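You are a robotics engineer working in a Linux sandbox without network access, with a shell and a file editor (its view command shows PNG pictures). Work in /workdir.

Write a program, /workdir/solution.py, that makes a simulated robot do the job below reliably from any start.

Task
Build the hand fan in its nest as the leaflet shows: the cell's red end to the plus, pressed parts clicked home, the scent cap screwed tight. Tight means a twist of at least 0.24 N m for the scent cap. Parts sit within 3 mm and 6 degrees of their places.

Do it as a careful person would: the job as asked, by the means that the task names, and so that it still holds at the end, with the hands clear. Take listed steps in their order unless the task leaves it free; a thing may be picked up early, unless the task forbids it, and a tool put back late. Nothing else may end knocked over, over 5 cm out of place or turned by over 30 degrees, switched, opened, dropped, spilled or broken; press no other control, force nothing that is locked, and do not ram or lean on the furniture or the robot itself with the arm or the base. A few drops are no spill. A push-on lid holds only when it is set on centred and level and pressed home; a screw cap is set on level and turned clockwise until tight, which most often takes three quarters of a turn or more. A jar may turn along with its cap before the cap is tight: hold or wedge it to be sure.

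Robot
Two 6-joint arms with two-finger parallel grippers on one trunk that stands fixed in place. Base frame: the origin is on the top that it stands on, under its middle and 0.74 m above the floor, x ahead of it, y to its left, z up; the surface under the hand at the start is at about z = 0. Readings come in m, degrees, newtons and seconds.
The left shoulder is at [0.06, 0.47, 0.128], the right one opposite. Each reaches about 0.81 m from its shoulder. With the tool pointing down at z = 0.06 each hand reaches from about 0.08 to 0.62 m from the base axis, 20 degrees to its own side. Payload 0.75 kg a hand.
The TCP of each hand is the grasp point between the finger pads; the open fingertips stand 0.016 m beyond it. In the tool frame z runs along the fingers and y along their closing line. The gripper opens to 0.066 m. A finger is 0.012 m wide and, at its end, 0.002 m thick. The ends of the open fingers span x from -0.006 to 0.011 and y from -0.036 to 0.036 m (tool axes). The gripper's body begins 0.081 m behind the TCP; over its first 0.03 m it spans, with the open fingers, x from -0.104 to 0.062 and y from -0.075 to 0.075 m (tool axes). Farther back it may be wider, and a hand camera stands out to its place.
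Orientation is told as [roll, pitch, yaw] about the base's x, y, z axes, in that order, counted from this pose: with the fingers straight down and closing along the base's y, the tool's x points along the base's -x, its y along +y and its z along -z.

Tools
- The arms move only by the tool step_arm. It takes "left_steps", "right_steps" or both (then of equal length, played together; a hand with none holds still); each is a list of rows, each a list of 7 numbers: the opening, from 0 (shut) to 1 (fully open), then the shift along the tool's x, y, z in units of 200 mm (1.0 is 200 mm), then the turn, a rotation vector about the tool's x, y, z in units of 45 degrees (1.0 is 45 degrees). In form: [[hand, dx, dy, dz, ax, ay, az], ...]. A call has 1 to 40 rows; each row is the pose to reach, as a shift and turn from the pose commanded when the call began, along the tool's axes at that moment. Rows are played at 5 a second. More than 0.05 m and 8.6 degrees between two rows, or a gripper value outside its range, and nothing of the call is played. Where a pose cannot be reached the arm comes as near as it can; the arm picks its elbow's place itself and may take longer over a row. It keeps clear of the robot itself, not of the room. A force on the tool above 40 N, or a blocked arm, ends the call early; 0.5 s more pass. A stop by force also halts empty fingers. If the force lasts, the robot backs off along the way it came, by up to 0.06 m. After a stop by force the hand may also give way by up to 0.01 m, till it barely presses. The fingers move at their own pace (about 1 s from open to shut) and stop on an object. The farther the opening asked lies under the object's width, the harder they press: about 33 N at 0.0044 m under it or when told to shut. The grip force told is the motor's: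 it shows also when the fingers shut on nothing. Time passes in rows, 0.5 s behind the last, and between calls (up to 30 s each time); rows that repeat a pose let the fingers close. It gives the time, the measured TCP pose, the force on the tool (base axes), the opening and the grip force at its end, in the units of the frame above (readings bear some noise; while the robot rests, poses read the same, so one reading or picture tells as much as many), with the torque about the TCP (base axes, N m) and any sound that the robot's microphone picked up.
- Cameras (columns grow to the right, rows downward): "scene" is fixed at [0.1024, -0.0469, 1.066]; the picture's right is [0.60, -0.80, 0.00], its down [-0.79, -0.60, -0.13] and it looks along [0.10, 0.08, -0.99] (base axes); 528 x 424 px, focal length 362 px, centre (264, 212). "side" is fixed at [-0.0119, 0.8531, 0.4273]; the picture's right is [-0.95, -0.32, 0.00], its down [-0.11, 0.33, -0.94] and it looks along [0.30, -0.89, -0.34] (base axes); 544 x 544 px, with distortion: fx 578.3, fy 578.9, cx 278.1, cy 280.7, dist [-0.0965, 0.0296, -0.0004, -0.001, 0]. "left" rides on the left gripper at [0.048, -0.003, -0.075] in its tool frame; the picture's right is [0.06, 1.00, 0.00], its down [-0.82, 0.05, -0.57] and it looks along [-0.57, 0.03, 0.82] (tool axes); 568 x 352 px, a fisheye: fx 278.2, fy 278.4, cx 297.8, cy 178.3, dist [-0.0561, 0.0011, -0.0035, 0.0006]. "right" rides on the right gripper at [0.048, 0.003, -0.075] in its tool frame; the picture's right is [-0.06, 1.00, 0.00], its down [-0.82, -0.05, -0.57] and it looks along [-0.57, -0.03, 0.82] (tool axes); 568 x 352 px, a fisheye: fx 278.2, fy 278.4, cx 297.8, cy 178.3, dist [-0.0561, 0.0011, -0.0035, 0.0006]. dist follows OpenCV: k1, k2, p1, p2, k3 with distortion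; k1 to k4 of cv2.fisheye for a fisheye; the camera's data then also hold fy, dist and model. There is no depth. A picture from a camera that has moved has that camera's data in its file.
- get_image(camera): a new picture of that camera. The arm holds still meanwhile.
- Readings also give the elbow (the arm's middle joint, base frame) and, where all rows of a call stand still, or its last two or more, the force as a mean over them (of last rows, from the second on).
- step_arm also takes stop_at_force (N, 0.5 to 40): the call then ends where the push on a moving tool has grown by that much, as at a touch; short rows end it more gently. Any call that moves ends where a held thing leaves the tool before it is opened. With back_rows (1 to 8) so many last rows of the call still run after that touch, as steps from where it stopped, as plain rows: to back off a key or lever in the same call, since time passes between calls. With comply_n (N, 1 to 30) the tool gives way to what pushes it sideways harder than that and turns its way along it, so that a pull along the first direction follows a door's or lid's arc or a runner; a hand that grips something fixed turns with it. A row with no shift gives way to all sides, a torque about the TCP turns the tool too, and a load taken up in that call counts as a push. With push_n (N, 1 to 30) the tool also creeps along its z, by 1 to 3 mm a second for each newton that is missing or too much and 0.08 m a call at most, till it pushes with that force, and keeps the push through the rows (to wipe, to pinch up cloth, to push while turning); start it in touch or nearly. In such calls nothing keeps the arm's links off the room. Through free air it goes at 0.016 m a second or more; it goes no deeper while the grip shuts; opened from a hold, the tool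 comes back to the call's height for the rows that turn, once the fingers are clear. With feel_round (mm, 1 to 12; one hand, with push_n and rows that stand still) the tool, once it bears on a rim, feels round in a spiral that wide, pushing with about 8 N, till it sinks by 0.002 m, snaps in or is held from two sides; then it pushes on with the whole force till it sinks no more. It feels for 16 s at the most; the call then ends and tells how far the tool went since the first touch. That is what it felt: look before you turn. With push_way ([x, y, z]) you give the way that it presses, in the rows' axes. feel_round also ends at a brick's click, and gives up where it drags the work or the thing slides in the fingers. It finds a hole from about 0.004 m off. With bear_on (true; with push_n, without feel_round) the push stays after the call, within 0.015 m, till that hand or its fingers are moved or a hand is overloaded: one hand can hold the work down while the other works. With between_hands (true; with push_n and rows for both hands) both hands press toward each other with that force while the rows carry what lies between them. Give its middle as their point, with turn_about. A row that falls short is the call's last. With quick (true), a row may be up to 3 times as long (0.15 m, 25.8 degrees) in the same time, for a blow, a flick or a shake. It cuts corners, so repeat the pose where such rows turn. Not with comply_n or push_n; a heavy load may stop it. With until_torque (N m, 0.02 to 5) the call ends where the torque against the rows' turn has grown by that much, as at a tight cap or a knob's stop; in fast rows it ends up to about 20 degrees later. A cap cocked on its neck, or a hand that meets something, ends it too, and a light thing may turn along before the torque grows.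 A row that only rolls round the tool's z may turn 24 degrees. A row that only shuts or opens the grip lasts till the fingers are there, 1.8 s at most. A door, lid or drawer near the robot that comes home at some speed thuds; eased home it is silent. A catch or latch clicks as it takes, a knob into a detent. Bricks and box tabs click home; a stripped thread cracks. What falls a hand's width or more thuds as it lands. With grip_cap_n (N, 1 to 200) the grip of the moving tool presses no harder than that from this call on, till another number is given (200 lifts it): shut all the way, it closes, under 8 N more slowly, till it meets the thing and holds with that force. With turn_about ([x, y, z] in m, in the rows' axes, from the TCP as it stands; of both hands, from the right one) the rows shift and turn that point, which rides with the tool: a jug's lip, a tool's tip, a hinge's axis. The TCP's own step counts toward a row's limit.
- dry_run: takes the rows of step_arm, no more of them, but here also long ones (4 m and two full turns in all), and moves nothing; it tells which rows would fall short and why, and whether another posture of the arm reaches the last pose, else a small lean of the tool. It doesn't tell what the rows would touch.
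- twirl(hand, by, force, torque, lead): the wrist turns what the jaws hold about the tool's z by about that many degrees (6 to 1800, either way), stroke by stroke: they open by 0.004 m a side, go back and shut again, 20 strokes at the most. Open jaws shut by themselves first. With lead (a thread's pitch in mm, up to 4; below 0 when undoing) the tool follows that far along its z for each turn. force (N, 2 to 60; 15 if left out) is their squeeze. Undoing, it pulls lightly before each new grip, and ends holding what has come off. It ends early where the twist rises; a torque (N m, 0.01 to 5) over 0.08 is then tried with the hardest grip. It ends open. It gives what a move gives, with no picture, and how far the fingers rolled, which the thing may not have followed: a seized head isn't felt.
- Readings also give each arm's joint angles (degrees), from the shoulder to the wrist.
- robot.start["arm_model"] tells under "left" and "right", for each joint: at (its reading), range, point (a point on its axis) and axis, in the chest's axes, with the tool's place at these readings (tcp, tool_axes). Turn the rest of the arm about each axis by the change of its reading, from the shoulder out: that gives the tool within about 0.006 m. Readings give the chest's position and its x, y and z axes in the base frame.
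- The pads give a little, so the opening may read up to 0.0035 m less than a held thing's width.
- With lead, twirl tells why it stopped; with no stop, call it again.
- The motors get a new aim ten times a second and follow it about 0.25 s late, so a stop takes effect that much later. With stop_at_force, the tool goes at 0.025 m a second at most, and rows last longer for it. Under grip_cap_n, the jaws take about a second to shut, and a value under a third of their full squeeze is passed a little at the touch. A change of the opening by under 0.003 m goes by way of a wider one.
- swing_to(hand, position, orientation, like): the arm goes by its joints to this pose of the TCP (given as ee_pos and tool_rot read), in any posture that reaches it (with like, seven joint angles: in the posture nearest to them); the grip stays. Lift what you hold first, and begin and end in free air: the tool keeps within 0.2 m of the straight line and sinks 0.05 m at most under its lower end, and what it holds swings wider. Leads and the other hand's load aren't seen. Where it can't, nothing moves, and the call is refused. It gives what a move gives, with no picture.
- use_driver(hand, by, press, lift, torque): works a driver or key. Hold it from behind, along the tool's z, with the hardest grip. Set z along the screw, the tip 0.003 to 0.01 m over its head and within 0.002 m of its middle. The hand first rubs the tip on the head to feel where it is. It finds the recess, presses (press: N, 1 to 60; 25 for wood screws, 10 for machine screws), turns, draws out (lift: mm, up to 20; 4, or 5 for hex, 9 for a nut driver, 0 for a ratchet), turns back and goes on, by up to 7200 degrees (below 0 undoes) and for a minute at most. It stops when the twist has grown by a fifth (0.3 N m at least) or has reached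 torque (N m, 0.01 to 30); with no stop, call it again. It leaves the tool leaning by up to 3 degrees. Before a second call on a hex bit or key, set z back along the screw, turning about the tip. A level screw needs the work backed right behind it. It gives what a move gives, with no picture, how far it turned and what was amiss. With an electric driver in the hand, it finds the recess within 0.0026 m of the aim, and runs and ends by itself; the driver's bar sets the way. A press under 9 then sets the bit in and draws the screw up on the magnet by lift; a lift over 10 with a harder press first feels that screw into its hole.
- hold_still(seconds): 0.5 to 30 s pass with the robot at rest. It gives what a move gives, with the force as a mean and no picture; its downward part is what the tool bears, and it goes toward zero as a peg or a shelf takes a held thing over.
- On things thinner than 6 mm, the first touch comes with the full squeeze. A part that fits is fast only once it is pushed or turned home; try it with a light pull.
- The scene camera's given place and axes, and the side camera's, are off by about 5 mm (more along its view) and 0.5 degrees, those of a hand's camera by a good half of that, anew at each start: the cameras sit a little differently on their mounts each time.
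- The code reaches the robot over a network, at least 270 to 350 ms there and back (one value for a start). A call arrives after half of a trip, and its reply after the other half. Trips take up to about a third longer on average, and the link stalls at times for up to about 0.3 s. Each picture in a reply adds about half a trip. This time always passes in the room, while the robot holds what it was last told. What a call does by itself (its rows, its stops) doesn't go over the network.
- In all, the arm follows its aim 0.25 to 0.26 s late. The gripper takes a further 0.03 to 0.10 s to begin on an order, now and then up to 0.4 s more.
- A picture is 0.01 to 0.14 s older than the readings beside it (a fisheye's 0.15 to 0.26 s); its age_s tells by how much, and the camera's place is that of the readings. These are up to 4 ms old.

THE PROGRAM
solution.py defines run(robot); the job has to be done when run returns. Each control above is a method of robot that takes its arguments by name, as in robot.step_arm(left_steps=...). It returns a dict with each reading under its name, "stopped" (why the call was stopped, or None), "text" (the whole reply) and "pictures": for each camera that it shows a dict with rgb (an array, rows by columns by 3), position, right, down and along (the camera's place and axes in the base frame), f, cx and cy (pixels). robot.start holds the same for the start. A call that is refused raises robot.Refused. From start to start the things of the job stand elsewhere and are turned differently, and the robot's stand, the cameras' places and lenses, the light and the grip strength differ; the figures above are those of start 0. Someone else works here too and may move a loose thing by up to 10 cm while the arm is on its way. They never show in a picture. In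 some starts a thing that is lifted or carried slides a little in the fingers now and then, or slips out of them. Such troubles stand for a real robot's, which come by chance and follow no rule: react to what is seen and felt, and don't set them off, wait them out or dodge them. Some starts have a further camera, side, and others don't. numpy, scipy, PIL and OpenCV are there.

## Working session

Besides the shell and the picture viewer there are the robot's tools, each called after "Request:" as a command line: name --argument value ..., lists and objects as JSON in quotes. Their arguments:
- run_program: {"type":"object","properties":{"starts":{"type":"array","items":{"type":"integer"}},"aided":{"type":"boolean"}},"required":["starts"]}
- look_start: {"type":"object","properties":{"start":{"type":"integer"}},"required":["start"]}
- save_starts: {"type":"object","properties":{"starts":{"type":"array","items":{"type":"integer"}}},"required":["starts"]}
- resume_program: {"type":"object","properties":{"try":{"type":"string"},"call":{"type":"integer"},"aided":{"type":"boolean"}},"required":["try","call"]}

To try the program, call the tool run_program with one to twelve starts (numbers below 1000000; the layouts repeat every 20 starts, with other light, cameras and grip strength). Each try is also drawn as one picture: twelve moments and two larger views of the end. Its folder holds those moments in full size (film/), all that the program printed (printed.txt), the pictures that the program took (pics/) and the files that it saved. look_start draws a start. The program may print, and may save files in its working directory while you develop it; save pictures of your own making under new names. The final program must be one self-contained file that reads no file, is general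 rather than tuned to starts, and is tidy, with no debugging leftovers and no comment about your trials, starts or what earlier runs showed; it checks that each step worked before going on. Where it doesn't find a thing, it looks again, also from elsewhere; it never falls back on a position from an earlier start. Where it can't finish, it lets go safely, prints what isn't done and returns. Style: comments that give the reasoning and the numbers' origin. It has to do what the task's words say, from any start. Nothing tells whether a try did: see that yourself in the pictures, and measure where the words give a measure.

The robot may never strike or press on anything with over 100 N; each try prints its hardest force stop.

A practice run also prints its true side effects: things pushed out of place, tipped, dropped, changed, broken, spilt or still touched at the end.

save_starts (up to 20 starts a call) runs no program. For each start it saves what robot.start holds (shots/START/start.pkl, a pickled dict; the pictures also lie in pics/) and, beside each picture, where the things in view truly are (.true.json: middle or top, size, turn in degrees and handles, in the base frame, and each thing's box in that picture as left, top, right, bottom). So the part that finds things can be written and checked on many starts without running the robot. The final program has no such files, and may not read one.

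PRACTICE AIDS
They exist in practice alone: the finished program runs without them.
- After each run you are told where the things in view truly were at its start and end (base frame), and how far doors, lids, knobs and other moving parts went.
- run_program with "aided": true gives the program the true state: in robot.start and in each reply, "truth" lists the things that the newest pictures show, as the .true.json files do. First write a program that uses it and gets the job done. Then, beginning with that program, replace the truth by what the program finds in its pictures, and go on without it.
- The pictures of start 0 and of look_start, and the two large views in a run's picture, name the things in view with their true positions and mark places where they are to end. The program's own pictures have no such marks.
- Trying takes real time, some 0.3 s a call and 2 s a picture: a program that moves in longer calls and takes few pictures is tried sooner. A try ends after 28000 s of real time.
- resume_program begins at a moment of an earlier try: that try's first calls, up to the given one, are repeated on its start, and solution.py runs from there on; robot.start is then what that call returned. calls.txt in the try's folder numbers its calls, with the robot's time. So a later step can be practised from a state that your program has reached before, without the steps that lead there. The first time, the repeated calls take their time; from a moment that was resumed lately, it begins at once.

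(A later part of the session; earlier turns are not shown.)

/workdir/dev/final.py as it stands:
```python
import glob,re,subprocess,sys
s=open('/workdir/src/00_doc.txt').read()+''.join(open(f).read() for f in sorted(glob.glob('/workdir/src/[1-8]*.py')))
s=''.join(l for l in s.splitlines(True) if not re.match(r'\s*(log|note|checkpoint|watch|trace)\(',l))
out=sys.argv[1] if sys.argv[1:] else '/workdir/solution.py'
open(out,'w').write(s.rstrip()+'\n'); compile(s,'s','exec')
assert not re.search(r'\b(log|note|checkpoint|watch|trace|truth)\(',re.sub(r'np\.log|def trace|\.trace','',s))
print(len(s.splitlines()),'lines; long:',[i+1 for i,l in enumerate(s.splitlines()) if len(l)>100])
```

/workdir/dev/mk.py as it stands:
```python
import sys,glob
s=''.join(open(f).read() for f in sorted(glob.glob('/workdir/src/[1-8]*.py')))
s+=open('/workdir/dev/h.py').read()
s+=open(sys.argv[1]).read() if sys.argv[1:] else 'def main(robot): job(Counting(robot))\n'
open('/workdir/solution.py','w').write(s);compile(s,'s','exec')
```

```bash
cd /workdir; cat src/70_handling.py
```

```text
# --------------------------------------------------------------------------------------
# Choosing a hand and a grasp.
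# --------------------------------------------------------------------------------------

# Leaning the fingers lengthens the reach. The steepest leans are for a part that is on its side.
LEANS = np.radians([0, 10, -10, 20, -20, 30, -30, 40, -40, 50, 70, 90])


def alike(one, other):
    gap = to_twist(inverse(one) @ other)
    return np.linalg.norm(gap[:3]) < 14 and np.linalg.norm(gap[3:]) < 15 * DEG


def grasp_costs(arm, part, place, lean, obstacles):
    """For each way to hold a part at `place`: the arm's strain and the hand's want of room."""
    floor, costs = min(place[2, 3], apply(place, part.points)[:, 2].min()), []
    for yaw in part.grip_yaws:
        grasp = part.grasp(yaw, lean)
        tool, width = place @ grasp, part.width_in(grasp)
        fingers = apply(tool, finger_points(width + 8))
        cost = strain(arm, tool) if fingers[:, 2].min() > floor - 1 else np.inf
        if cost < np.inf:
            room = min(clearance(fingers, obstacles), body_room(tool, obstacles) - 15)
            cost += np.inf if room < -1.5 else (max(0, 8 - room) / 5) ** 2
            cost += (4 * tool[2, 1]) ** 2 + 3 * (width != part.breadth)  # best level and across
            cost += 3 * sum(alike(tool, other) for other in part.botched)
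        costs.append(cost)
    return np.array(costs)


def best_move(site, part, source, target, arms):
    """The cheapest (cost, arm, grasp, target) to take a part from a pose (None: any) to another."""
    obstacles, best = site.obstacles(without=part), (np.inf, None, None, None)
    for lean, arm in itertools.product(LEANS, arms):
        base = (lean / (15 * DEG)) ** 2
        if base >= best[0]:
            break
        picks = (0 * part.grip_yaws if source is None
                 else grasp_costs(arm, part, source, lean, obstacles))
        if base + picks.min() >= best[0]:
            continue
        drops = grasp_costs(arm, part, target, lean, obstacles)
        if part.hemmed_in and target[2, 3] > PLATE_TOP:
            # The fingers have room only if they close across the handle and lean off the posts.
            drops[np.sign(lean) * np.cos(part.grip_yaws) < 0.99] = np.inf
        i, j = (picks.argmin(), drops.argmin()) if part.round else [(picks + drops).argmin()] * 2
        if base + picks[i] + drops[j] < best[0]:
            turned = target @ level(yaw=part.grip_yaws[j] - part.grip_yaws[i])
            best = base + picks[i] + drops[j], arm, part.grasp(part.grip_yaws[i], lean), turned
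    return best


def free_spots(site, part, near):
    """Bare places for a part in the middle of the bench, the nearest to all of `near` first."""
    obstacles = site.obstacles(without=part)
    spots = [level(x, y) for x in range(140, 400, 30) for y in range(-300, 301, 30)]
    # Close to the robot's own pole a hand has little room, so those places come late.
    spots.sort(key=lambda spot: max(np.linalg.norm(spot[:2, 3] - point[:2]) for point in near)
               + 3 * max(0, 255 - np.linalg.norm(spot[:2, 3])))
    for spot, yaw in itertools.product(spots, [0] if part.round else np.radians([90, 270, 180, 0])):
        if clearance(apply(spot @ level(yaw=yaw), part.points), obstacles) > 25:
            yield spot @ level(yaw=yaw)


def turned_about(site, part, spot):
    """The move that lays a part, still on its side, so that a hand can then stand it up."""
    moves = []
    for yaw in np.radians(range(0, 360, 45)):
        rest = spot @ level(yaw=yaw) @ part.lying(part.place)
        first = best_move(site, part, part.place, rest, site.arms)
        moves.append((first[0] + best_move(site, part, rest, spot, site.arms)[0], *first[1:]))
    return min(moves, key=lambda move: move[0])


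def plan(site, part):
    """The arm, grasp and target of the next move, and whether that move seats the part."""
    seat = site.work_place() @ shifted(part.seat, z=part.entry / 2)
    direct = best_move(site, part, part.place, seat, site.arms)
    ideal = best_move(site, part, None, seat, site.arms)
    log("  plan", direct[0], ideal[0])
    if ideal[1] is None:
        raise Interrupted("neither hand can reach its seat")
    if direct[1] is None or part.astray or part.width_in(direct[2]) != part.breadth:
        direct = np.inf, None, None, None
    if direct[0] < ideal[0] + 1.5:
        return (*direct[1:], True)
    # A part that is astray or awkward to reach is first laid where the better hand can take it.
    best = direct[0] - 1, *direct[1:], True
    shoulders = [arm.chain.shoulder for arm in (ideal[1], site.arms[int(part.place[1, 3] < 0)])]
    for spot in itertools.islice(free_spots(site, part, shoulders), 16):
        first = best_move(site, part, part.place, spot, site.arms)
        cost = first[0] / 4 + best_move(site, part, spot, seat, [ideal[1]])[0]
        if cost < best[0]:
            best = cost, *first[1:], False
        if best[0] < ideal[0] + 0.7:
            break
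    for spot in itertools.islice(free_spots(site, part, shoulders), 3):
        if best[0] == np.inf and tilt_of(part.place) > 45 * DEG:
            best = *turned_about(site, part, spot), False
    if best[0] == np.inf:
        raise Interrupted("neither hand can reach it")
    return best[1:]


# --------------------------------------------------------------------------------------
# Taking up and laying down.
# --------------------------------------------------------------------------------------

GRIP = 25  # N; firm enough to push a part home with, and gentle on the plastic


def measure(site, arm, part, reach):
    """Where a part lies, seen from where the hand is now; None if it is not about its place."""
    view, screens = look(arm), [(site.work(), site.work_place())]
    if part.astray:  # known in every direction, but only to a few millimetres
        search = spread(2.5, 2.5, 2, 3), 6, (0.0,), (-6, -3, 0, 3, 6)
    else:
        search = spread(6, 1.5, 0.7, 6), reach, part.yaws(8) if reach > 20 else (0.0,)
    fit = find(view, part.shape, part.place, *search, screens=screens)
    note(part.name, arm, view, part.shape, fit, part.place)
    if fit.support < (0.55 if reach > 20 else 0.4):  # from close by, it lies in the hand's shade
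        return None
    place = view.camera @ fit.place
    if part.mark is not None and reach > 20 and not part.astray:  # it may be the wrong way round
        place = place @ turned_right(part, [(view, fit.place)])
        place = find(view, part.shape, place, spread(2, 1, 0.5, 2), screens=screens).place
        place = view.camera @ place
    return place


def grips(arm, part):
    """Whether the shut fingers stand at the part's width; the pads give by up to 3.5 mm."""
    return -4 < arm.width - part.width < 2


def close_on(arm, part, goal, opening, force):
    """Grip a part. The hand may jump as the fingers start; then they open and try again."""
    for _ in range(3):
        arm.shut(force)
        log("  miss", arm.miss(goal), "width", arm.width, arm.squeeze)
        if not grips(arm, part):
            raise Interrupted("the fingers did not close on it")
        if np.abs(arm.miss(goal)).max() < 2.3:
            return
        arm.jaws(opening)
        arm.settle(goal, 0.9, 0.7)
    raise Interrupted("the hand does not keep still")


def above(tool, height):
    """The pose, drawn back along the steepest line that is square to the fingers' closing line."""
    closing = tool[:3, 1]
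    return shifted(tool, *height * unit((0, 0, 1) - closing * closing[2]))


def pick(site, arm, part, grasp):
    """Close in on a part, looking twice on the way, and take it up."""
    obstacles = site.obstacles(without=part)
    part.width, part.missed = part.width_in(grasp), part.place

    def room(spare):  # on either side of a finger: toward the part, and toward its neighbours
        fingers = apply(part.place @ grasp, finger_points(part.width + spare))
        return min(spare / 2, clearance(fingers, obstacles) + 1)
    opening = arm.opening = part.width + max((16, 12, 9, 6), key=room)
    part.botched.append(part.place @ grasp)  # until it has worked
    travel(site, arm, above(part.place @ grasp, max(part.top - part.grip[2] + 18, 38)))
    for reach, height, slack in ((24, part.top - part.grip[2] + 5, 1.4), (5, 0, 0.9)):
        before, part.place = part.place, measure(site, arm, part, reach)
        if part.place is None:
            raise Interrupted("it is no longer where it was")
        if part.round:  # keep the hand's turn, whichever way the part's own x axis points now
            grasp = level(yaw=yaw_of(inverse(part.place) @ before)) @ grasp
        if not alike(part.place @ grasp, part.botched[-1]):  # the room for the hand is not known
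            part.botched.pop()
            part.missed = None
            raise Interrupted("it has been moved")
        goal = above(part.place @ grasp, height)
        arm.slide(goal)
        if not arm.settle(goal, slack, 0.75 * slack):
            raise Interrupted("the hand does not get to it")
    close_on(arm, part, goal, opening, GRIP)
    if site.is_fast(part):
        raise Interrupted("it has clicked home under the fingers")
    held = inverse(arm.tool()) @ part.place
    part.botched.pop()
    part.origin, part.place = None if part.astray else part.place, None
    arm.load = part, shifted(held, y=-apply(held, part.grip)[1])  # the fingers have centred it
    arm.slide(shifted(arm.tool(), z=15))
    if not part.astray:
        check_load(arm, look(arm), spread(0.6, 0.4, 1, 2))


def held_as_seen(arm, view, covariance):
    """The held part's pose in the tool frame, and how far that is from what was assumed."""
    part, held = arm.load
    if not grips(arm, part):
        raise Interrupted("it has slipped out of the fingers")
    prior = inverse(arm.mount) @ held
    fits = [(view.refine(part.shape, prior @ level(z=z), prior @ level(z=z * (z < -3)), covariance,
                         reaches=(3, 3, 2, 2)), z) for z in (0, -2.5, 2.5, -5, 5, -7.5)]
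    # A slide has to fit clearly better than none.
    fit, _ = max(fits, key=lambda pair: pair[0].support - 0.015 * abs(pair[1]))
    note(part.name + " held", arm, view, part.shape, fit, arm.tool() @ held)
    if fit.support < 0.33:  # the fingers' shade takes up to half of the edges
        raise Interrupted("it has turned in the fingers")
    seen = arm.mount @ fit.place
    return seen, np.linalg.norm(apply(seen, part.grip) - apply(held, part.grip))


def check_load(arm, view, covariance):
    """Measure the held part. One that has slid far is held too near its top to be pressed home."""
    held, slide = held_as_seen(arm, view, covariance)
    arm.load = arm.load[0], held
    if slide > 3:
        raise Interrupted("it has slid in the fingers")


def let_go(arm, part):
    """Take the pressure off, open just enough, and rise clear of the part."""
    arm.load = None
    arm.slide(shifted(arm.tool(), z=-0.2), 0)
    arm.jaws(part.width + 7)
    if arm.width < part.width + 4:  # wedged between its neighbours, the fingers would lift the work
        arm.jaws(arm.width - 0.5)
    arm.slide(shifted(arm.tool(), z=part.top - part.grip[2] + 10), 0)


def put_down(site, arm, spot, doubt=3):
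    """Set the load down, feeling for the bench: it may hang up to `doubt` mm lower than thought."""
    part, held = arm.load
    doubt += 6 * part.astray
    goal = spot @ inverse(held)
    travel(site, arm, shifted(goal, z=doubt + 12))
    arm.slide(shifted(goal, z=doubt + 2), 0)
    height = arm.bear_down(goal, 4, -8)
    log("  down", height)
    if height > doubt + 7:  # far from the nest, the readings of the height err by up to 7 mm
        raise Interrupted("something is in the way on the bench")
    part.place, part.astray, part.missed = spot, tilt_of(spot) > 5 * DEG, None
    let_go(arm, part)


def put_back(site, arm):
    """Lay the load where it came from, or else on any free spot that the hand can get to."""
    part, held = arm.load
    spots = list(free_spots(site, part, [arm.chain.shoulder, arm.tool()[:3, 3]]))
    as_it_hangs = [shifted(part.lying(arm.tool() @ held), *spot[:2, 3]) for spot in spots]
    spots = spots if part.origin is None else [part.origin] + spots
    if part.round:
        spots = [level(*spot[:2, 3], 0, yaw_of(arm.tool() @ held) + turn * DEG)
                 for spot in spots[:30] for turn in (0, 45, -45, 90, -90, 135, -135, 180)]
    for spot in spots + as_it_hangs:
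        if can_go(site, arm, spot @ inverse(held)):
            return put_down(site, arm, spot, doubt=20)
    raise Interrupted("there is no room to lay it down")


def can_go(site, arm, goal):
    if strain(arm, goal) == np.inf or body_room(goal, site.obstacles()) < 10:
        return False
    try:
        return bool(route(arm, shifted(goal, z=28), site.obstacles()))
    except Interrupted:
        return False


# --------------------------------------------------------------------------------------
# Seating a part.
# --------------------------------------------------------------------------------------

# Where to try a part, in mm from the measured seat; the tightest fit takes about 0.8 mm of error.
PECKS = [[(0, 0), (0, 0), (x, y), (-x, -y), (-y, x), (y, -x)]
         for x, y in ((1, 0), (1.2, 1.2), (2, 0))]


def lifted_clear(site, arm, goal):
    """The pose, raised until the hand and its load are 8 mm clear of everything."""
    points, obstacles = hand_points(arm), site.obstacles()
    for _ in range(10):
        if clearance(apply(goal, points), obstacles) < 8:
            goal = shifted(goal, z=5)
    return goal


def see_work(site, view, screens=()):
    """The work's pose as the arm that took the picture has it in its present posture."""
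    fit = find(view, site.work(), site.work_place(), spread(2, 1.5, 0.5, 0.5), 5,
               screens=screens, toll=0.005)
    note("work", view.owner, view, site.work(), fit, site.work_place())
    if fit.support < 0.35:
        raise Interrupted("the work is not as it should be")
    if site.parts[0].fitted:
        note_plus(site, view, fit.place)
    return view.camera @ fit.place


def aim(site, arm, target):
    """Measure the held part over the bare mat, then its seat; returns the tool's goal.

    None if the part has moved in the fingers between the two.
    """
    part, held = arm.load
    hover = shifted(target @ inverse(held), z=part.entry / 2 + 10)
    obstacles, out = site.obstacles(), 65 + min(part.radius, 35)

    def bother(shift):
        tool, under = shifted(hover, *shift), apply(shifted(target, *shift), part.points)
        return (strain(arm, tool) + np.linalg.norm(shift) / 60 + apart(tool, arm.tool()) / 100
                - min(clearance(under * (1, 1, 0), obstacles), 25) / 12
                - min(body_room(tool, site.fixtures), 30) / 2)
    shifts = [(-back, side * (out + more)) for back in (0, 40, 80) for more in (0, 30)
              for side in (1, -1)]
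    travel(site, arm, lifted_clear(site, arm, shifted(hover, *min(shifts, key=bother))))
    check_load(arm, look(arm), spread(0.7, 1.5, 1, 1))
    _, held = arm.load
    hover = shifted(target @ inverse(held), z=part.entry / 2 + 10)
    if part.radius > 30:  # it would hide its own seat
        aside = 60 * hover[:3, 1] * np.sign(hover[:3, 1] @ (arm.chain.shoulder - hover[:3, 3]))
        hover = lifted_clear(site, arm, shifted(hover, *aside))
    travel(site, arm, hover)
    view = look(arm)
    if held_as_seen(arm, view, spread(0.7, 1.5, 1, 1))[1] > 1.8:
        return None
    target = see_work(site, view, [(part.shape, arm.tool() @ held)]) @ part.seat
    if part.round:
        target = target @ level(yaw=yaw_of(inverse(target) @ arm.tool() @ held))
    goal = target @ inverse(held)
    if part.radius > 30:
        travel(site, arm, shifted(goal, z=part.entry + 8))
    return goal


def height_over(arm, goal):
    return -arm.miss(goal, arm.load[1][:3, 3])[2]


def engage(arm, goal, offsets):
    """Lower the part onto its seat again and again, a little off each time, till it sinks in.

    Returns the force that it took; None if it does not go in.
    """
    part, held = arm.load
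    for offset in offsets:
        aimed_at = shifted(goal, *offset)
        arm.slide(shifted(aimed_at, z=part.entry + 2.5), 0)
        arm.settle(shifted(aimed_at, z=part.entry + 2.5), 0.45, 0.8, held[:3, 3])
        log("  peck", offset, -arm.miss(goal, held[:3, 3]))
        force, height = 0, height_over(arm, goal)
        while force <= 6:
            arm.slide(shifted(aimed_at, z=height - 2), force)
            before, height = height, height_over(arm, goal)
            log("    F", force, -arm.miss(goal, held[:3, 3]), arm.force, arm.clicks)
            if height < part.entry - 2.5 or arm.last_heard("snap"):
                return force
            force += 2 * (before - height < 0.6)
    return None


def press(arm, goal, force):
    """Push on, harder whenever the part stops; tells whether it is as far in as it should be."""
    part, _ = arm.load
    force, height = max(force, 2), height_over(arm, goal)
    most, engaged = 22 if part.clicks else max(force, 4), shifted(arm.tool(), z=-height)
    while force <= most and height > -4 and not arm.last_heard("snap"):
        if height < part.drop:
            return True
        arm.slide(shifted(engaged, z=height - 1.2), force)
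        before, height = height, height_over(arm, goal)
        log("    press", force, -arm.miss(goal, arm.load[1][:3, 3]), arm.force, arm.clicks)
        if height > part.entry - 0.5 and not arm.last_heard("snap"):  # it has jumped out again
            return False
        force += 2 * (before - height < 0.6)
    return arm.last_heard("snap") or not part.clicks


def push_home(arm, part, place):
    """Press on a part that lies in its seat with the fingertips, till it clicks."""
    rotation = arm.tool()[:3, :3]
    corner = FINGERTIP - (np.clip(50 * rotation[2, 0], -5, 5), 0, 0)  # the lower one, if they lean
    goal = pose(rotation, apply(place, (0, 0, part.face)) - rotation @ corner)
    above = shifted(goal, z=part.top - part.face + 6)
    arm.slide(above)
    arm.jaws(8)  # astride the motor's shaft, and still within the grille's neck
    arm.settle(above, 0.8, 1.5)
    arm.bear_down(goal, 22, -5, lambda: arm.last_heard("snap"))
    log("  push", -arm.miss(goal), arm.force, arm.clicks)
    arm.slide(shifted(arm.tool(), z=part.top - part.face + 12), 0)


def inspect(site, arm, part, goal, held):
    """See that a part which has been let go is in its seat; returns the seat as this arm has it."""
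    # One view tells the height to about 3 mm; a part that sits on a rim is 5 mm high or askew.
    # One that clicks need only be centred and level, as the click will tell the rest.
    highest = part.entry + 2 if part.clicks else 3.5
    part.inspected = True
    for aside, up in ((0, 30), (20, 40), (-20, 40)):
        arm.slide(lifted_clear(site, arm, shifted(goal @ level(y=aside), z=up)))
        view = look(arm)
        work = see_work(site, view, [(part.shape, goal @ held)])
        seat, yaws = work @ part.seat, part.yaws(8) if part.round else (0,)
        fit = find(view, part.shape, seat, spread(1, 3, 2, 2), 3, yaws, (-3, 0, 3, 6),
                   [(site.work(), work)])
        note("seated", arm, view, part.shape, fit, seat)
        off = inverse(seat) @ view.camera @ fit.place
        part.place = site.work_place() @ part.seat @ off if fit.support > 0.5 else None
        if (part.place is not None and np.hypot(*off[:2, 3]) < 3.3 and -4.5 < off[2, 3] < highest
                and tilt_of(off) < 5 * DEG):
            return seat
    raise Interrupted("it is not home")


def finish(site, arm, part, goal, held):
    """Check a part that has been let go, and press it home if it has yet to click."""
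    seat = goal @ held if part.fitted else inspect(site, arm, part, goal, held)
    for _ in range(3):
        if part.clicks and not arm.last_heard("snap"):
            push_home(arm, part, seat)
    if part.clicks and not site.is_fast(part):
        raise Interrupted("it does not click")
    part.place, part.fitted = None, True
    if part.clicks and arm.last_heard("pop"):
        site.faults.append(f"pressing home what has come loose under the {part.name}")


def revisit(site, part):
    """Go back to a part that has left the fingers at its seat, and may well have dropped in."""
    lift = part.entry / 2
    seat = site.work_place() @ shifted(part.seat, z=lift)
    _, arm, grasp, target = best_move(site, part, None, seat, site.arms)
    part.inspected = True
    if arm is None:
        raise Interrupted("neither hand can reach its seat")
    park(site, site.other(arm))
    arm.opening, goal = part.width + 7, shifted(target @ grasp, z=-lift)
    travel(site, arm, lifted_clear(site, arm, shifted(goal, z=40)))
    finish(site, arm, part, goal, inverse(grasp))


def note_plus(site, view, shell):
    """Compare the floor under the cell's two ends: the plus label is red."""
    cell = next(part for part in site.parts if part.name == "short cell")
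    patch = np.array([(9 + x, y, -2.2) for x in (-4, 4) for y in (-4, 4)])  # round the white cross
    ends = apply(shell @ cell.seat, [patch, patch * (-1, 1, 1)])
    if cell.place is not None and view.shows(ends).all():  # in hand, its own red would mislead
        here, there = view.tints(ends)[..., 0].mean(1)
        log("  plus", here, there)
        if abs(here - LILAC[0]) < 0.3 and there > 1.3:  # the label reads 1.5 to 1.8
            cell.seat = cell.seat @ level(yaw=np.pi)


def seat_part(site, arm, target):
    """Put the held part into its seat, let go, and see that it is home."""
    part, _ = arm.load
    try:
        for offsets in PECKS:
            goal = aim(site, arm, target)
            if goal is not None:
                held, force = arm.load[1], engage(arm, goal, offsets)
                if force is not None and press(arm, goal, force):
                    break
                arm.slide(shifted(goal, z=part.entry + 10), 0)
        else:
            raise Interrupted("it does not go into its seat")
    finally:
        if site.is_fast(part):  # it must not be lifted again
            part.fitted, arm.load = True, None
    if part is site.parts[-1]:
        part.fitted, arm.load = True, None  # nor must the cap, once it has been turned
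        run_down(site, arm, goal, held)
    part.place = None if part.fitted else goal @ held
    part.astray, part.missed = True, goal @ held  # until it is known to be home
    let_go(arm, part)
    finish(site, arm, part, goal, held)
```

```bash
cd /workdir; cat src/40_arm.py; cat tmp/fake.py
```

```text
# --------------------------------------------------------------------------------------
# The arm. All motion is planned in joint angles, where sag and friction are simple.
# --------------------------------------------------------------------------------------

FULL_OPENING = 66.0
FINGERTIP = np.array([3.8, 0.0, 16.0])  # middle of the two fingertips in the tool frame
# N mm of torque for each radian between a joint and its command, from pressing on the table.
JOINT_STIFFNESS = np.array([200e3, 200e3, 220e3, 60e3, 68e3, 17e3])


class Interrupted(Exception):
    """A move ended early, or the arm is not where it was sent."""


class Chain:
    """Forward and inverse kinematics from the robot's own arm model."""

    JOINTS = [0, 1, 3, 4, 5, 6]  # the third of the seven listed joints is a dummy

    def __init__(self, model, chest):
        self.home = np.radians(model["at"])[self.JOINTS]
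        self.limits = np.radians(model["range"])[self.JOINTS]
        self.points = apply(chest, 1000 * np.array(model["point"])[self.JOINTS])
        self.axes = unit(np.array(model["axis"])[self.JOINTS]) @ chest[:3, :3].T
        self.tool = chest @ pose(nearest_rotation(np.transpose(model["tool_axes"])),
                                 1000 * np.array(model["tcp"]))
        self.shoulder = self.points[1]

    def frames(self, q):
        """The tool's pose, and each joint's axis and a point on it."""
        rotation, shift = np.eye(3), np.zeros(3)
        axes, points = np.empty((6, 3)), np.empty((6, 3))
        for k in range(6):
            axes[k], points[k] = rotation @ self.axes[k], rotation @ self.points[k] + shift
            rotation = rotation @ rotation_of(self.axes[k] * (q[k] - self.home[k]))
            shift = points[k] - rotation @ self.points[k]
        return pose(rotation, shift) @ self.tool, axes, points

    def forward(self, q):
        return self.frames(q)[0]

    def jacobian(self, q):
        tool, axes, points = self.frames(q)
        return tool, np.vstack([np.cross(axes, tool[:3, 3] - points).T, axes.T])

    def solve(self, goal, q):
        """The joint angles for `goal` that are reached from q; None if there are none."""
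        q = np.array(q, float)
        scale = np.array([1, 1, 1, 200, 200, 200])
        for _ in range(25):
            tool, jacobian = self.jacobian(q)
            error = scale * np.r_[goal[:3, 3] - tool[:3, 3],
                                  vector_of(goal[:3, :3] @ tool[:3, :3].T)]
            if np.abs(error).max() < 0.005:
                return q
            jacobian = jacobian * scale[:, None]
            step = np.linalg.solve(jacobian.T @ jacobian + 4 * np.eye(6), jacobian.T @ error)
            q += step * min(1.0, 0.5 / np.abs(step).max())
            q[2] = max(q[2], 2 * DEG)  # the elbow bends one way only
        return None


class Arm:
    """`q` are the joint angles as the motors read them; the links stand at q + `zero_error`."""

    def __init__(self, robot, side, clicks):
        self.robot, self.side = robot, side
        self.sign = 1 if side == "left" else -1
        start = robot.start
        chest = pose(nearest_rotation(np.transpose(start["chest axes"])),
                     1000 * np.array(start["chest position"]))
        self.chain = Chain(start["arm_model"][side], chest)
        self.zero_error = np.zeros(6)
        self.mount = None          # the camera's pose in the tool frame
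        self.opening = FULL_OPENING
        self.learnt = np.zeros((6, 2))  # what the model lacks of each joint's sag and friction
        self.forget_sag()
        self.bearing = np.zeros(6)      # the share of the command that presses down
        self.clicks = clicks            # catches that were heard to "snap" in or "pop" out
        self.load = None                # (part, its pose in the tool frame)
        self.read(start)
        self.command, self.in_step = self.q.copy(), False

    # ---- state

    def read(self, reply):
        side = self.side
        rotation = Rotation.from_euler("xyz", reply[side + "_tool_rot"], degrees=True).as_matrix()
        reading = pose(rotation @ DOWN, 1000 * np.array(reply[side + "_ee_pos"]))
        # Joints (to 0.1 degrees) and pose (to 0.1 mm and degrees) together give q more finely.
        q = np.radians(reply[side + "_joint angles"])[Chain.JOINTS]
        tool, jacobian = self.chain.jacobian(q)
        error = np.r_[reading[:3, 3] - tool[:3, 3], vector_of(reading[:3, :3] @ tool[:3, :3].T)]
        weighted = jacobian.T * np.repeat([1, 1 / DEG ** 2], 3)
        self.q = q + np.linalg.solve(weighted @ jacobian + np.eye(6) / DEG ** 2, weighted @ error)
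        self.torque = np.array(reply[side + "_torque"])
        self.width = 1000 * reply[side + "_width"]
        for line in reply["text"].splitlines():
            if line.startswith("heard:"):
                self.clicks += re.findall("snap|pop", line)
        self.reply = reply

    def last_heard(self, click):
        return self.clicks[-1:] == [click]

    def tool(self, q=None):
        return self.chain.forward((self.q if q is None else q) + self.zero_error)

    def reach(self, goal, q):
        """Joint angles for a pose, in the posture of q; None if out of range."""
        q = self.chain.solve(goal, q + self.zero_error)
        if q is None or (q < self.chain.limits[:, 0] + 5 * DEG).any() or (
                q > self.chain.limits[:, 1] - 5 * DEG).any():
            return None
        return q - self.zero_error

    def near(self, goal, q=None):
        q = self.reach(goal, self.q if q is None else q)
        if q is None:
            raise Interrupted("a pose is out of reach")
        return q

    def posture(self, goal):
        """Joint angles for a pose with the elbow up and the wrist down; None if out of range."""
        wrist = goal[:3, 3] - 200 * goal[:3, 2] - self.chain.shoulder  # 200 mm behind the TCP
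        if np.linalg.norm(wrist) > 600:
            return None
        home, q = self.chain.tool, self.chain.home.copy()
        reach = home[:3, 3] - self.chain.shoulder
        swing = wrapped(np.arctan2(wrist[1], wrist[0]) - np.arctan2(reach[1], reach[0]))
        q[0] += swing * np.sign(self.chain.axes[0, 2])
        roll = yaw_of(goal @ pose(DOWN)) - yaw_of(home @ pose(DOWN)) - swing
        q[5] = wrapped(q[5] + roll * np.sign(self.chain.axes[5, 2]))
        q = self.chain.solve(goal, q)
        if q is None:
            return None
        q[5] = wrapped(q[5])
        room = np.minimum(q - self.chain.limits[:, 0], self.chain.limits[:, 1] - q)
        return q - self.zero_error if room.min() > 12 * DEG and q[4] > 12 * DEG else None

    # ---- sag and friction

    def lead(self, q, way):
        """How far the command must lie beyond q for joints that come from the side `way`."""
        tool, _, points = self.chain.frames(q)
        out = np.linalg.norm((tool[:3, 3] - points[1])[:2])
        # Measured in free air: the shoulder's sag and friction grow with the reach.
        sag = np.array([0, -0.0029 * (out - 90), -0.5, 0, 0, 0])
        friction = np.array([0.22, 0.15 - 0.35 * sag[1], 0.3, 0.2, 0.1, 0.35])
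        friction = np.maximum(friction * DEG + self.learnt[:, 1], 0)
        return sag * DEG + self.learnt[:, 0] + way * friction

    def forget_sag(self):
        self.learnt[:, 0] = 0
        self.doubt = np.tile(np.diag([0.2 * DEG, 0.15 * DEG]) ** 2, (6, 1, 1))

    def learn(self, miss, way, travel):
        """Kalman update after a free move: friction stays, the sag changes with the posture."""
        for k in np.flatnonzero(travel > 0.1 * DEG):
            doubt, row = self.doubt[k], np.array([1, way[k]])
            doubt[0, 0] += (0.02 * DEG + 0.004 * travel.max()) ** 2
            gain = doubt @ row / (row @ doubt @ row + (0.13 * DEG) ** 2)
            self.learnt[k] += gain * np.clip(miss[k], -0.5 * DEG, 0.5 * DEG)  # more is a touch
            doubt -= np.outer(gain, row @ doubt)

    def send(self, commands, openings=None, **options):
        """Play joint commands as rows, at most 40 to a call."""
        openings = [self.opening] * len(commands) if openings is None else openings
        for first in range(0, len(commands), 40):
            back, rows = inverse(self.chain.forward(self.command)), []
            for command, opening in list(zip(commands, openings))[first:first + 40]:
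                twist = to_twist(back @ self.chain.forward(command))
                rows.append([float(np.clip(opening / FULL_OPENING, 0, 1)),
                             *(twist[:3] / 200).tolist(), *(twist[3:] / (45 * DEG)).tolist()])
            self.order(self.robot.step_arm, **{self.side + "_steps": rows}, **options)
            self.command, self.opening = np.array(command), opening

    def order(self, control, **arguments):
        try:
            self.read(control(**arguments))
        except self.robot.Refused as refusal:
            raise Interrupted(f"the robot refuses a move ({refusal})") from None
        if self.reply["stopped"]:
            # After an early end, the commanded pose that rows count from is only roughly known.
            self.command, self.bearing = self.q + self.lead(self.q, 0), np.zeros(6)
            self.in_step = False
            raise Interrupted(self.reply["stopped"])

    def follow(self, path, force=None, **options):
        """Go through joint angles, each joint's command leading it by its sag and friction.

        Near or in touch, give a force: the tool then also bears straight down with so many N.
        """
        before, command = self.q, self.command - self.bearing
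        self.bearing = -(force or 0) * self.chain.jacobian(path[-1])[1][2] / JOINT_STIFFNESS
        anchor, way, commands = before.copy(), np.zeros(6), []
        for q in path:
            moves = np.abs(q - anchor) > 0.04 * DEG  # the others keep their command, and so stay
            way[moves], anchor[moves] = np.sign(q - anchor)[moves], q[moves]
            command = np.where(moves, q + self.lead(q, way), command)
            commands.append(command + self.bearing)
        self.send(commands if options.get("quick") else self.spaced(commands), **options)
        miss = path[-1] - self.q
        if force is None:
            if np.abs(miss).max() > 2.5 * DEG:
                self.in_step = False
                raise Interrupted("the arm did not get where it was sent")
            self.learn(miss, way, np.abs(self.q - before))

    def spaced(self, commands, shift=42.0, turn=7.5 * DEG):
        """The commands, with more put between them where a row would be too long."""
        rows, last = [], self.command
        for command in commands:
            count = 1
            while True:
                steps = np.linspace(last, command, count + 1)
                poses = [self.chain.forward(step) for step in steps]
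                twists = np.array([to_twist(inverse(a) @ b) for a, b in zip(poses, poses[1:])])
                excess = max(np.linalg.norm(twists[:, :3], axis=1).max() / shift,
                             np.linalg.norm(twists[:, 3:], axis=1).max() / turn)
                if excess <= 1:
                    break
                count = max(count + 1, int(count * excess))
            rows += list(steps[1:])
            last = command
        return rows

    # ---- moves

    def swing(self, q):
        """Go by the robot's own joint move, after which the commanded pose is known again."""
        command = q + self.lead(q, np.sign(q - self.q))
        goal = self.chain.forward(command)
        angles = Rotation.from_matrix(goal[:3, :3] @ DOWN).as_euler("xyz", degrees=True)
        self.order(self.robot.swing_to, hand=self.side, position=(goal[:3, 3] / 1000).tolist(),
                   orientation=angles.tolist(), like=np.degrees(np.insert(command, 2, 0)).tolist())
        self.command, self.bearing, self.in_step = command, np.zeros(6), True

    def straight(self, goal, step=12.0):
        """Joint angles along the straight line from the tool to `goal`."""
        start = self.tool()
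        shift, turn = goal[:3, 3] - start[:3, 3], vector_of(goal[:3, :3] @ start[:3, :3].T)
        count = int(max(np.linalg.norm(shift) / step, np.linalg.norm(turn) / (6 * DEG))) + 1
        path = [self.q]
        for part in np.arange(1, count + 1) / count:
            path.append(self.near(pose(rotation_of(turn * part) @ start[:3, :3],
                                       start[:3, 3] + shift * part), path[-1]))
        return path[1:]

    def slide(self, goal, force=None):
        self.follow(self.straight(goal), force)

    def miss(self, goal, point=FINGERTIP):
        return apply(goal, point) - apply(self.tool(), point)

    def settle(self, goal, across, up, point=FINGERTIP):
        """Creep up on a pose: each move ends about 0.5 mm off, but the reading tells where.

        A stretched arm sticks and slips by a millimetre or more, so the demands ease with time.
        """
        for count in range(13):
            miss = self.miss(goal, point)
            turn = np.linalg.norm(vector_of(goal[:3, :3] @ self.tool()[:3, :3].T))
            off = max(np.hypot(*miss[:2]) / across, abs(miss[2]) / up, turn / (0.8 * DEG))
            if off < max(1, count / 4):
                return True
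            if count in (4, 8) and off > 2:  # a joint that sticks teaches nothing: start afresh
                self.forget_sag()
                self.slide(shifted(goal, z=6))
            self.slide(goal)
        return False

    def bear_down(self, goal, most, deepest, done=lambda: False):
        """Sink toward a pose, harder at each stop, up to `most` N; returns the height over it."""
        force, height = 0, -self.miss(goal)[2]
        while force <= most and height > deepest and not done():
            self.slide(shifted(goal, z=height - 2), force)
            before, height = height, -self.miss(goal)[2]
            force += 2 * (before - height < 0.6)
        return height

    def jaws(self, opening):
        self.send([self.command] * 2, [opening] * 2)

    def shut(self, force):
        """Close the fingers, first easing the joints that are on the verge of slipping."""
        eased = (self.command + self.q + self.lead(self.q, 0)) / 2
        self.send([eased] * 3, [self.opening, 0.0, 0.0], grip_cap_n=force)

    def rest(self):
        """Let the arm come to rest: a hand camera's picture is up to 0.26 s old."""
        self.send([self.command])

# kinematic dry run of the planner over the saved layouts
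exec(open('/workdir/dev/lib.py').read())
import types
VERB='-v' in sys.argv
LINES=[]
def log(*a):
    if VERB: print(*a)
    LINES.append(a)
def checkpoint(*a,**k): pass
def truth(*a): return ''
def trace(*a): pass
def watch(*a): pass
def follow(self,path,force=None,**o):
    for q in path:
        if force is None and self.load is not None and len(path)>3:
            P=apply(self.tool(q)@self.load[1],self.load[0].points); w=np.linalg.norm(apply(self.tool(q)@self.load[1],(0,0,0))[:2]-apply(SITE.work_place()@self.load[0].seat,(0,0,0))[:2])
            P[:,2]=5; EXP.append((self.load[0].name,clearance(P,SITE.obstacles()),w))
        if force is None and SITE is not None:
            c=clearance(apply(self.tool(q),HAND_BODY),SITE.fixtures[-2:]); self.least=min(getattr(self,'least',99),c)
    self.q=np.array(path[-1]); self.calls=getattr(self,'calls',0)+1
Arm.follow=follow
def jaws(self,o,**k): self.opening=o; self.width=o if o>0 else CUR[0].width-1
Arm.jaws=jaws; Arm.shut=lambda s,f: jaws(s,0); Arm.rest=lambda s:None
def swing(self,q): self.q=q; self.in_step=True
Arm.swing=swing
CUR=[None]
def look(arm): return None
def measure(*a,**k): part=[x for x in a if isinstance(x,Part)][0]; CUR[0]=part; return part.place
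def check_load(*a,**k): return True
def see_work(site,*a,**k): return site.work_place()
def engage(arm,goal,*a): arm.slide(goal); arm.clicks.append('snap'); return 2
def press(*a): return True
def inspect(site,arm,part,goal,held): return goal@held
Arm.bear_down=lambda s,g,*a: s.slide(g,0) or 0
def held_as_seen(*a): return None,0
def twist_on(arm,count=1): return 0. if count>1 or arm.opening else .4
SITE=None; EXP=[]
if '-old' in sys.argv: bare_way=lambda *a: []
def layout(s):
    T={}
    for f in glob.glob(f'/workdir/shots/{s}/pics/*.true.json'):
        d=json.load(open(f)); d=d['things'] if isinstance(d,dict) else d
        for t in d: T[t['name']]=t
    r=types.SimpleNamespace(start=pickle.load(open(f'/workdir/shots/{s}/start.pkl','rb'))); site=Site(r)
    lx,ly=np.array(T['hand fan leaflet']['centre'][:2])*1000
    ring=(round((lx-180)/50)*50,round((ly+10)/50)*50-10); site.nest=level(*ring)
    for p in site.parts: p.place=true_place(T[p.name])
    for n,t in T.items():
        if n not in PARTS and 'leaflet' not in n:
            a,b,h=np.array(t['size'])*1000; site.fixtures.append((Shape().box(-a/2,a/2,-b/2,b/2,0,30),level(*np.array(t['centre'][:2])*1000,0,t['yaw']*DEG)))
    site.fixtures+=[(leaflet_shape(),level(lx,ly,0,(T['hand fan leaflet']['yaw']+90)*DEG)@level(-102)),(Shape().box(ring[0]+272,ring[0]+500,-900,900,0,900),np.eye(4))]
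    for a in site.arms: a.q=a.posture(parking_place(a)); a.mount=pose(np.eye(3),(48,0,-75)); a.in_step=True
    return site
def take_stock(*a): raise SystemError('lost')
def survey(*a): pass
if __name__=='__main__':
  for s in [int(a) for a in sys.argv[1:] if a[0]!='-'] or range(20):
    SITE=site=layout(s); LINES.clear(); t=time.time()
    try:
        for part in site.parts: persist(site,part.name,partial(advance,part=part),4)
        tighten(site); res='ok'
    except (Interrupted,SystemError) as e: res='FAIL %s'%e
    moves=[l for l in LINES if l[0]=='##']
    print(s,site.nest[:2,3],res,' '.join('%s%s%s%d'%(l[1].split()[-1][:3],'' if l[3] else '~',l[2][0].upper(),l[5]) for l in moves),[l[1:] for l in LINES if l[0]=='## tighten'],'room',[round(getattr(a,'least',99)) for a in site.arms],'%.0fs'%(time.time()-t),flush=True)
  E=np.array([e[1:] for e in EXP if e[0]!='front shell' and e[2]>40]); print('rows',len(E),'over',(E[:,0]<3).mean(),'near',(E[:,0]<10).mean())
```

```bash
cd /workdir; nproc; python3 dev/mk.py; (timeout 560 python3 tmp/fake.py 2>&1 | tail -40); python3 dev/final.py tmp/final_try.py
```

```text
2
0 [450. -10.] ok she~L0 sheR10 motL20 impL20 keyR10 boaR10 celL10 covR10 wheR10 griR20 padR20 capR20 [('right', array([260., -90.]))] room [17, 40] 7s
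The scent cap has taken a twist of 0.40 N m.
1 [400.  40.] ok sheL0 motL0 impL10 keyL10 boa~L20 boaL0 celL0 cov~R0 covL0 whe~R0 wheL10 gri~R0 griL10 pad~R10 padL10 cap~R0 capL10 [('left', array([440.,  90.]))] room [23, 21] 16s
The scent cap has taken a twist of 0.40 N m.
2 [400.  40.] ok sheL0 motL10 impL10 keyL10 boaL0 celR10 cov~R0 covL0 wheL10 gri~R20 griL10 pad~R20 padL10 cap~R20 capL10 [('left', array([450.,  90.]))] room [29, 36] 24s
The scent cap has taken a twist of 0.40 N m.
3 [450. -60.] ok she~L0 sheR0 mot~L0 motR10 imp~L0 impR10 key~L0 keyR10 boa~L0 boaR10 celR0 covR0 wheR0 griR10 padR10 capR10 [('right', array([270., -90.]))] room [32, 40] 12s
The scent cap has taken a twist of 0.40 N m.
4 [450. -60.] ok she~L0 sheR0 motR10 imp~L0 impR10 key~L0 keyR10 boa~L10 boaR0 celR0 covR0 wheR0 griR10 padR10 capR10 [('right', array([270., -90.]))] room [23, 36] 11s
The scent cap has taken a twist of 0.40 N m.
5 [400. -10.] ok sheL10 motL10 impL20 key~L20 keyR10 boaL10 celR0 covR0 wheR10 griR10 padR10 capR10 [('right', array([270., -90.]))] room [29, 31] 17s
The scent cap has taken a twist of 0.40 N m.
6 [400.  90.] ok sheL0 motL0 impL0 keyL10 boaL0 cel~R20 celL0 cov~L20 covL0 whe~R0 wheL0 griL0 pad~R0 padL0 cap~R0 capL10 [('left', array([450.,  90.]))] room [34, 37] 14s
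The scent cap has taken a twist of 0.40 N m.
7 [400.  40.] ok sheL0 motL10 impL10 keyL10 boaL0 cel~R20 celL0 covR10 whe~R0 wheL10 gri~R0 griL10 pad~R0 padL10 cap~R0 capL10 [('left', array([450.,  90.]))] room [17, 20] 18s
The scent cap has taken a twist of 0.40 N m.
8 [400. -60.] ok sheR0 mot~L0 motR0 imp~L0 impR10 key~L0 keyR10 boa~L0 boaR10 cel~L10 celR0 covR0 wheR0 griR0 padR10 capR10 [('right', array([270., -90.]))] room [34, 29] 12s
The scent cap has taken a twist of 0.40 N m.
9 [300. -60.] ok sheL10 motL10 impR0 keyL10 boa~L10 boaR10 cel~R0 celR0 covR10 wheR0 griR0 padR0 capR10 [('left', array([450.,  90.]))] room [18, 34] 14s
The scent cap has taken a twist of 0.40 N m.
10 [400.  40.] ok sheL0 motL10 impL10 keyL10 boaL0 celR10 covR10 whe~R0 wheL10 gri~R0 griL10 pad~R10 padL10 cap~R0 capL10 [('left', array([450.,  90.]))] room [40, 26] 14s
The scent cap has taken a twist of 0.40 N m.
11 [300. -60.] ok sheR10 motL10 impL10 keyL10 boaR10 celR0 covR0 wheR10 griR0 padR0 capR0 [('left', array([450.,  90.]))] room [30, 21] 9s
The scent cap has taken a twist of 0.40 N m.
12 [350. -60.] ok sheR10 mot~L0 motR0 imp~L0 impR10 keyR10 boa~L0 boaR10 cel~R0 celR0 covR0 wheR0 griR0 padR0 capR0 [('right', array([270., -90.]))] room [38, 40] 13s
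The scent cap has taken a twist of 0.40 N m.
13 [450.  40.] ok sheL10 motL10 impL10 key~R10 keyL10 boaL10 celL0 cov~R0 covL0 whe~R0 wheL10 gri~R0 griL10 padL20 cap~R0 capL20 [('left', array([450.,  90.]))] room [40, 34] 14s
The scent cap has taken a twist of 0.40 N m.
14 [400.  90.] ok sheL0 mot~L0 motL0 impL0 keyL10 boaL10 cel~R0 celL0 cov~R20 covL0 whe~R0 wheL0 griL0 pad~R0 padL0 cap~R0 capL0 [('left', array([450.,  90.]))] room [40, 30] 22s
The scent cap has taken a twist of 0.40 N m.
15 [350. -60.] ok she~L0 sheR0 motR0 imp~L0 impR10 key~L0 keyR10 boa~L0 boaR10 celR0 covR0 wheR0 griR0 padR0 capR0 [('right', array([270., -90.]))] room [38, 24] 12s
The scent cap has taken a twist of 0.40 N m.
16 [ 450. -110.] ok sheR10 mot~L10 motR0 imp~L0 impR0 keyR10 boa~L0 boaR0 celR0 covR0 wheR0 griR0 padR10 capR10 [('right', array([270., -90.]))] room [28, 40] 10s
The scent cap has taken a twist of 0.40 N m.
17 [400. -60.] ok sheR10 mot~L0 motR0 imp~L0 impR10 key~L0 keyR10 boaR10 celR0 covR0 wheR0 griR0 padR10 capR10 [('right', array([270., -90.]))] room [29, 28] 11s
The scent cap has taken a twist of 0.40 N m.
18 [ 350. -160.] ok sheR0 mot~L0 motR0 impR0 keyR10 boa~L0 boaR0 celR0 covR0 wheR0 griR0 padR10 capR10 [('right', array([270., -90.]))] room [25, 23] 9s
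The scent cap has taken a twist of 0.40 N m.
19 [350.  90.] ok sheL0 motL0 impL10 keyL10 boaL0 cel~R0 celL20 cov~R0 covL20 whe~R0 wheL0 griL0 padL0 cap~R0 capL10 [('left', array([450.,  90.]))] room [23, 33] 16s
rows 4391 over 0.12571168298792987 near 0.15440674106126168
2322 lines; long: []
```

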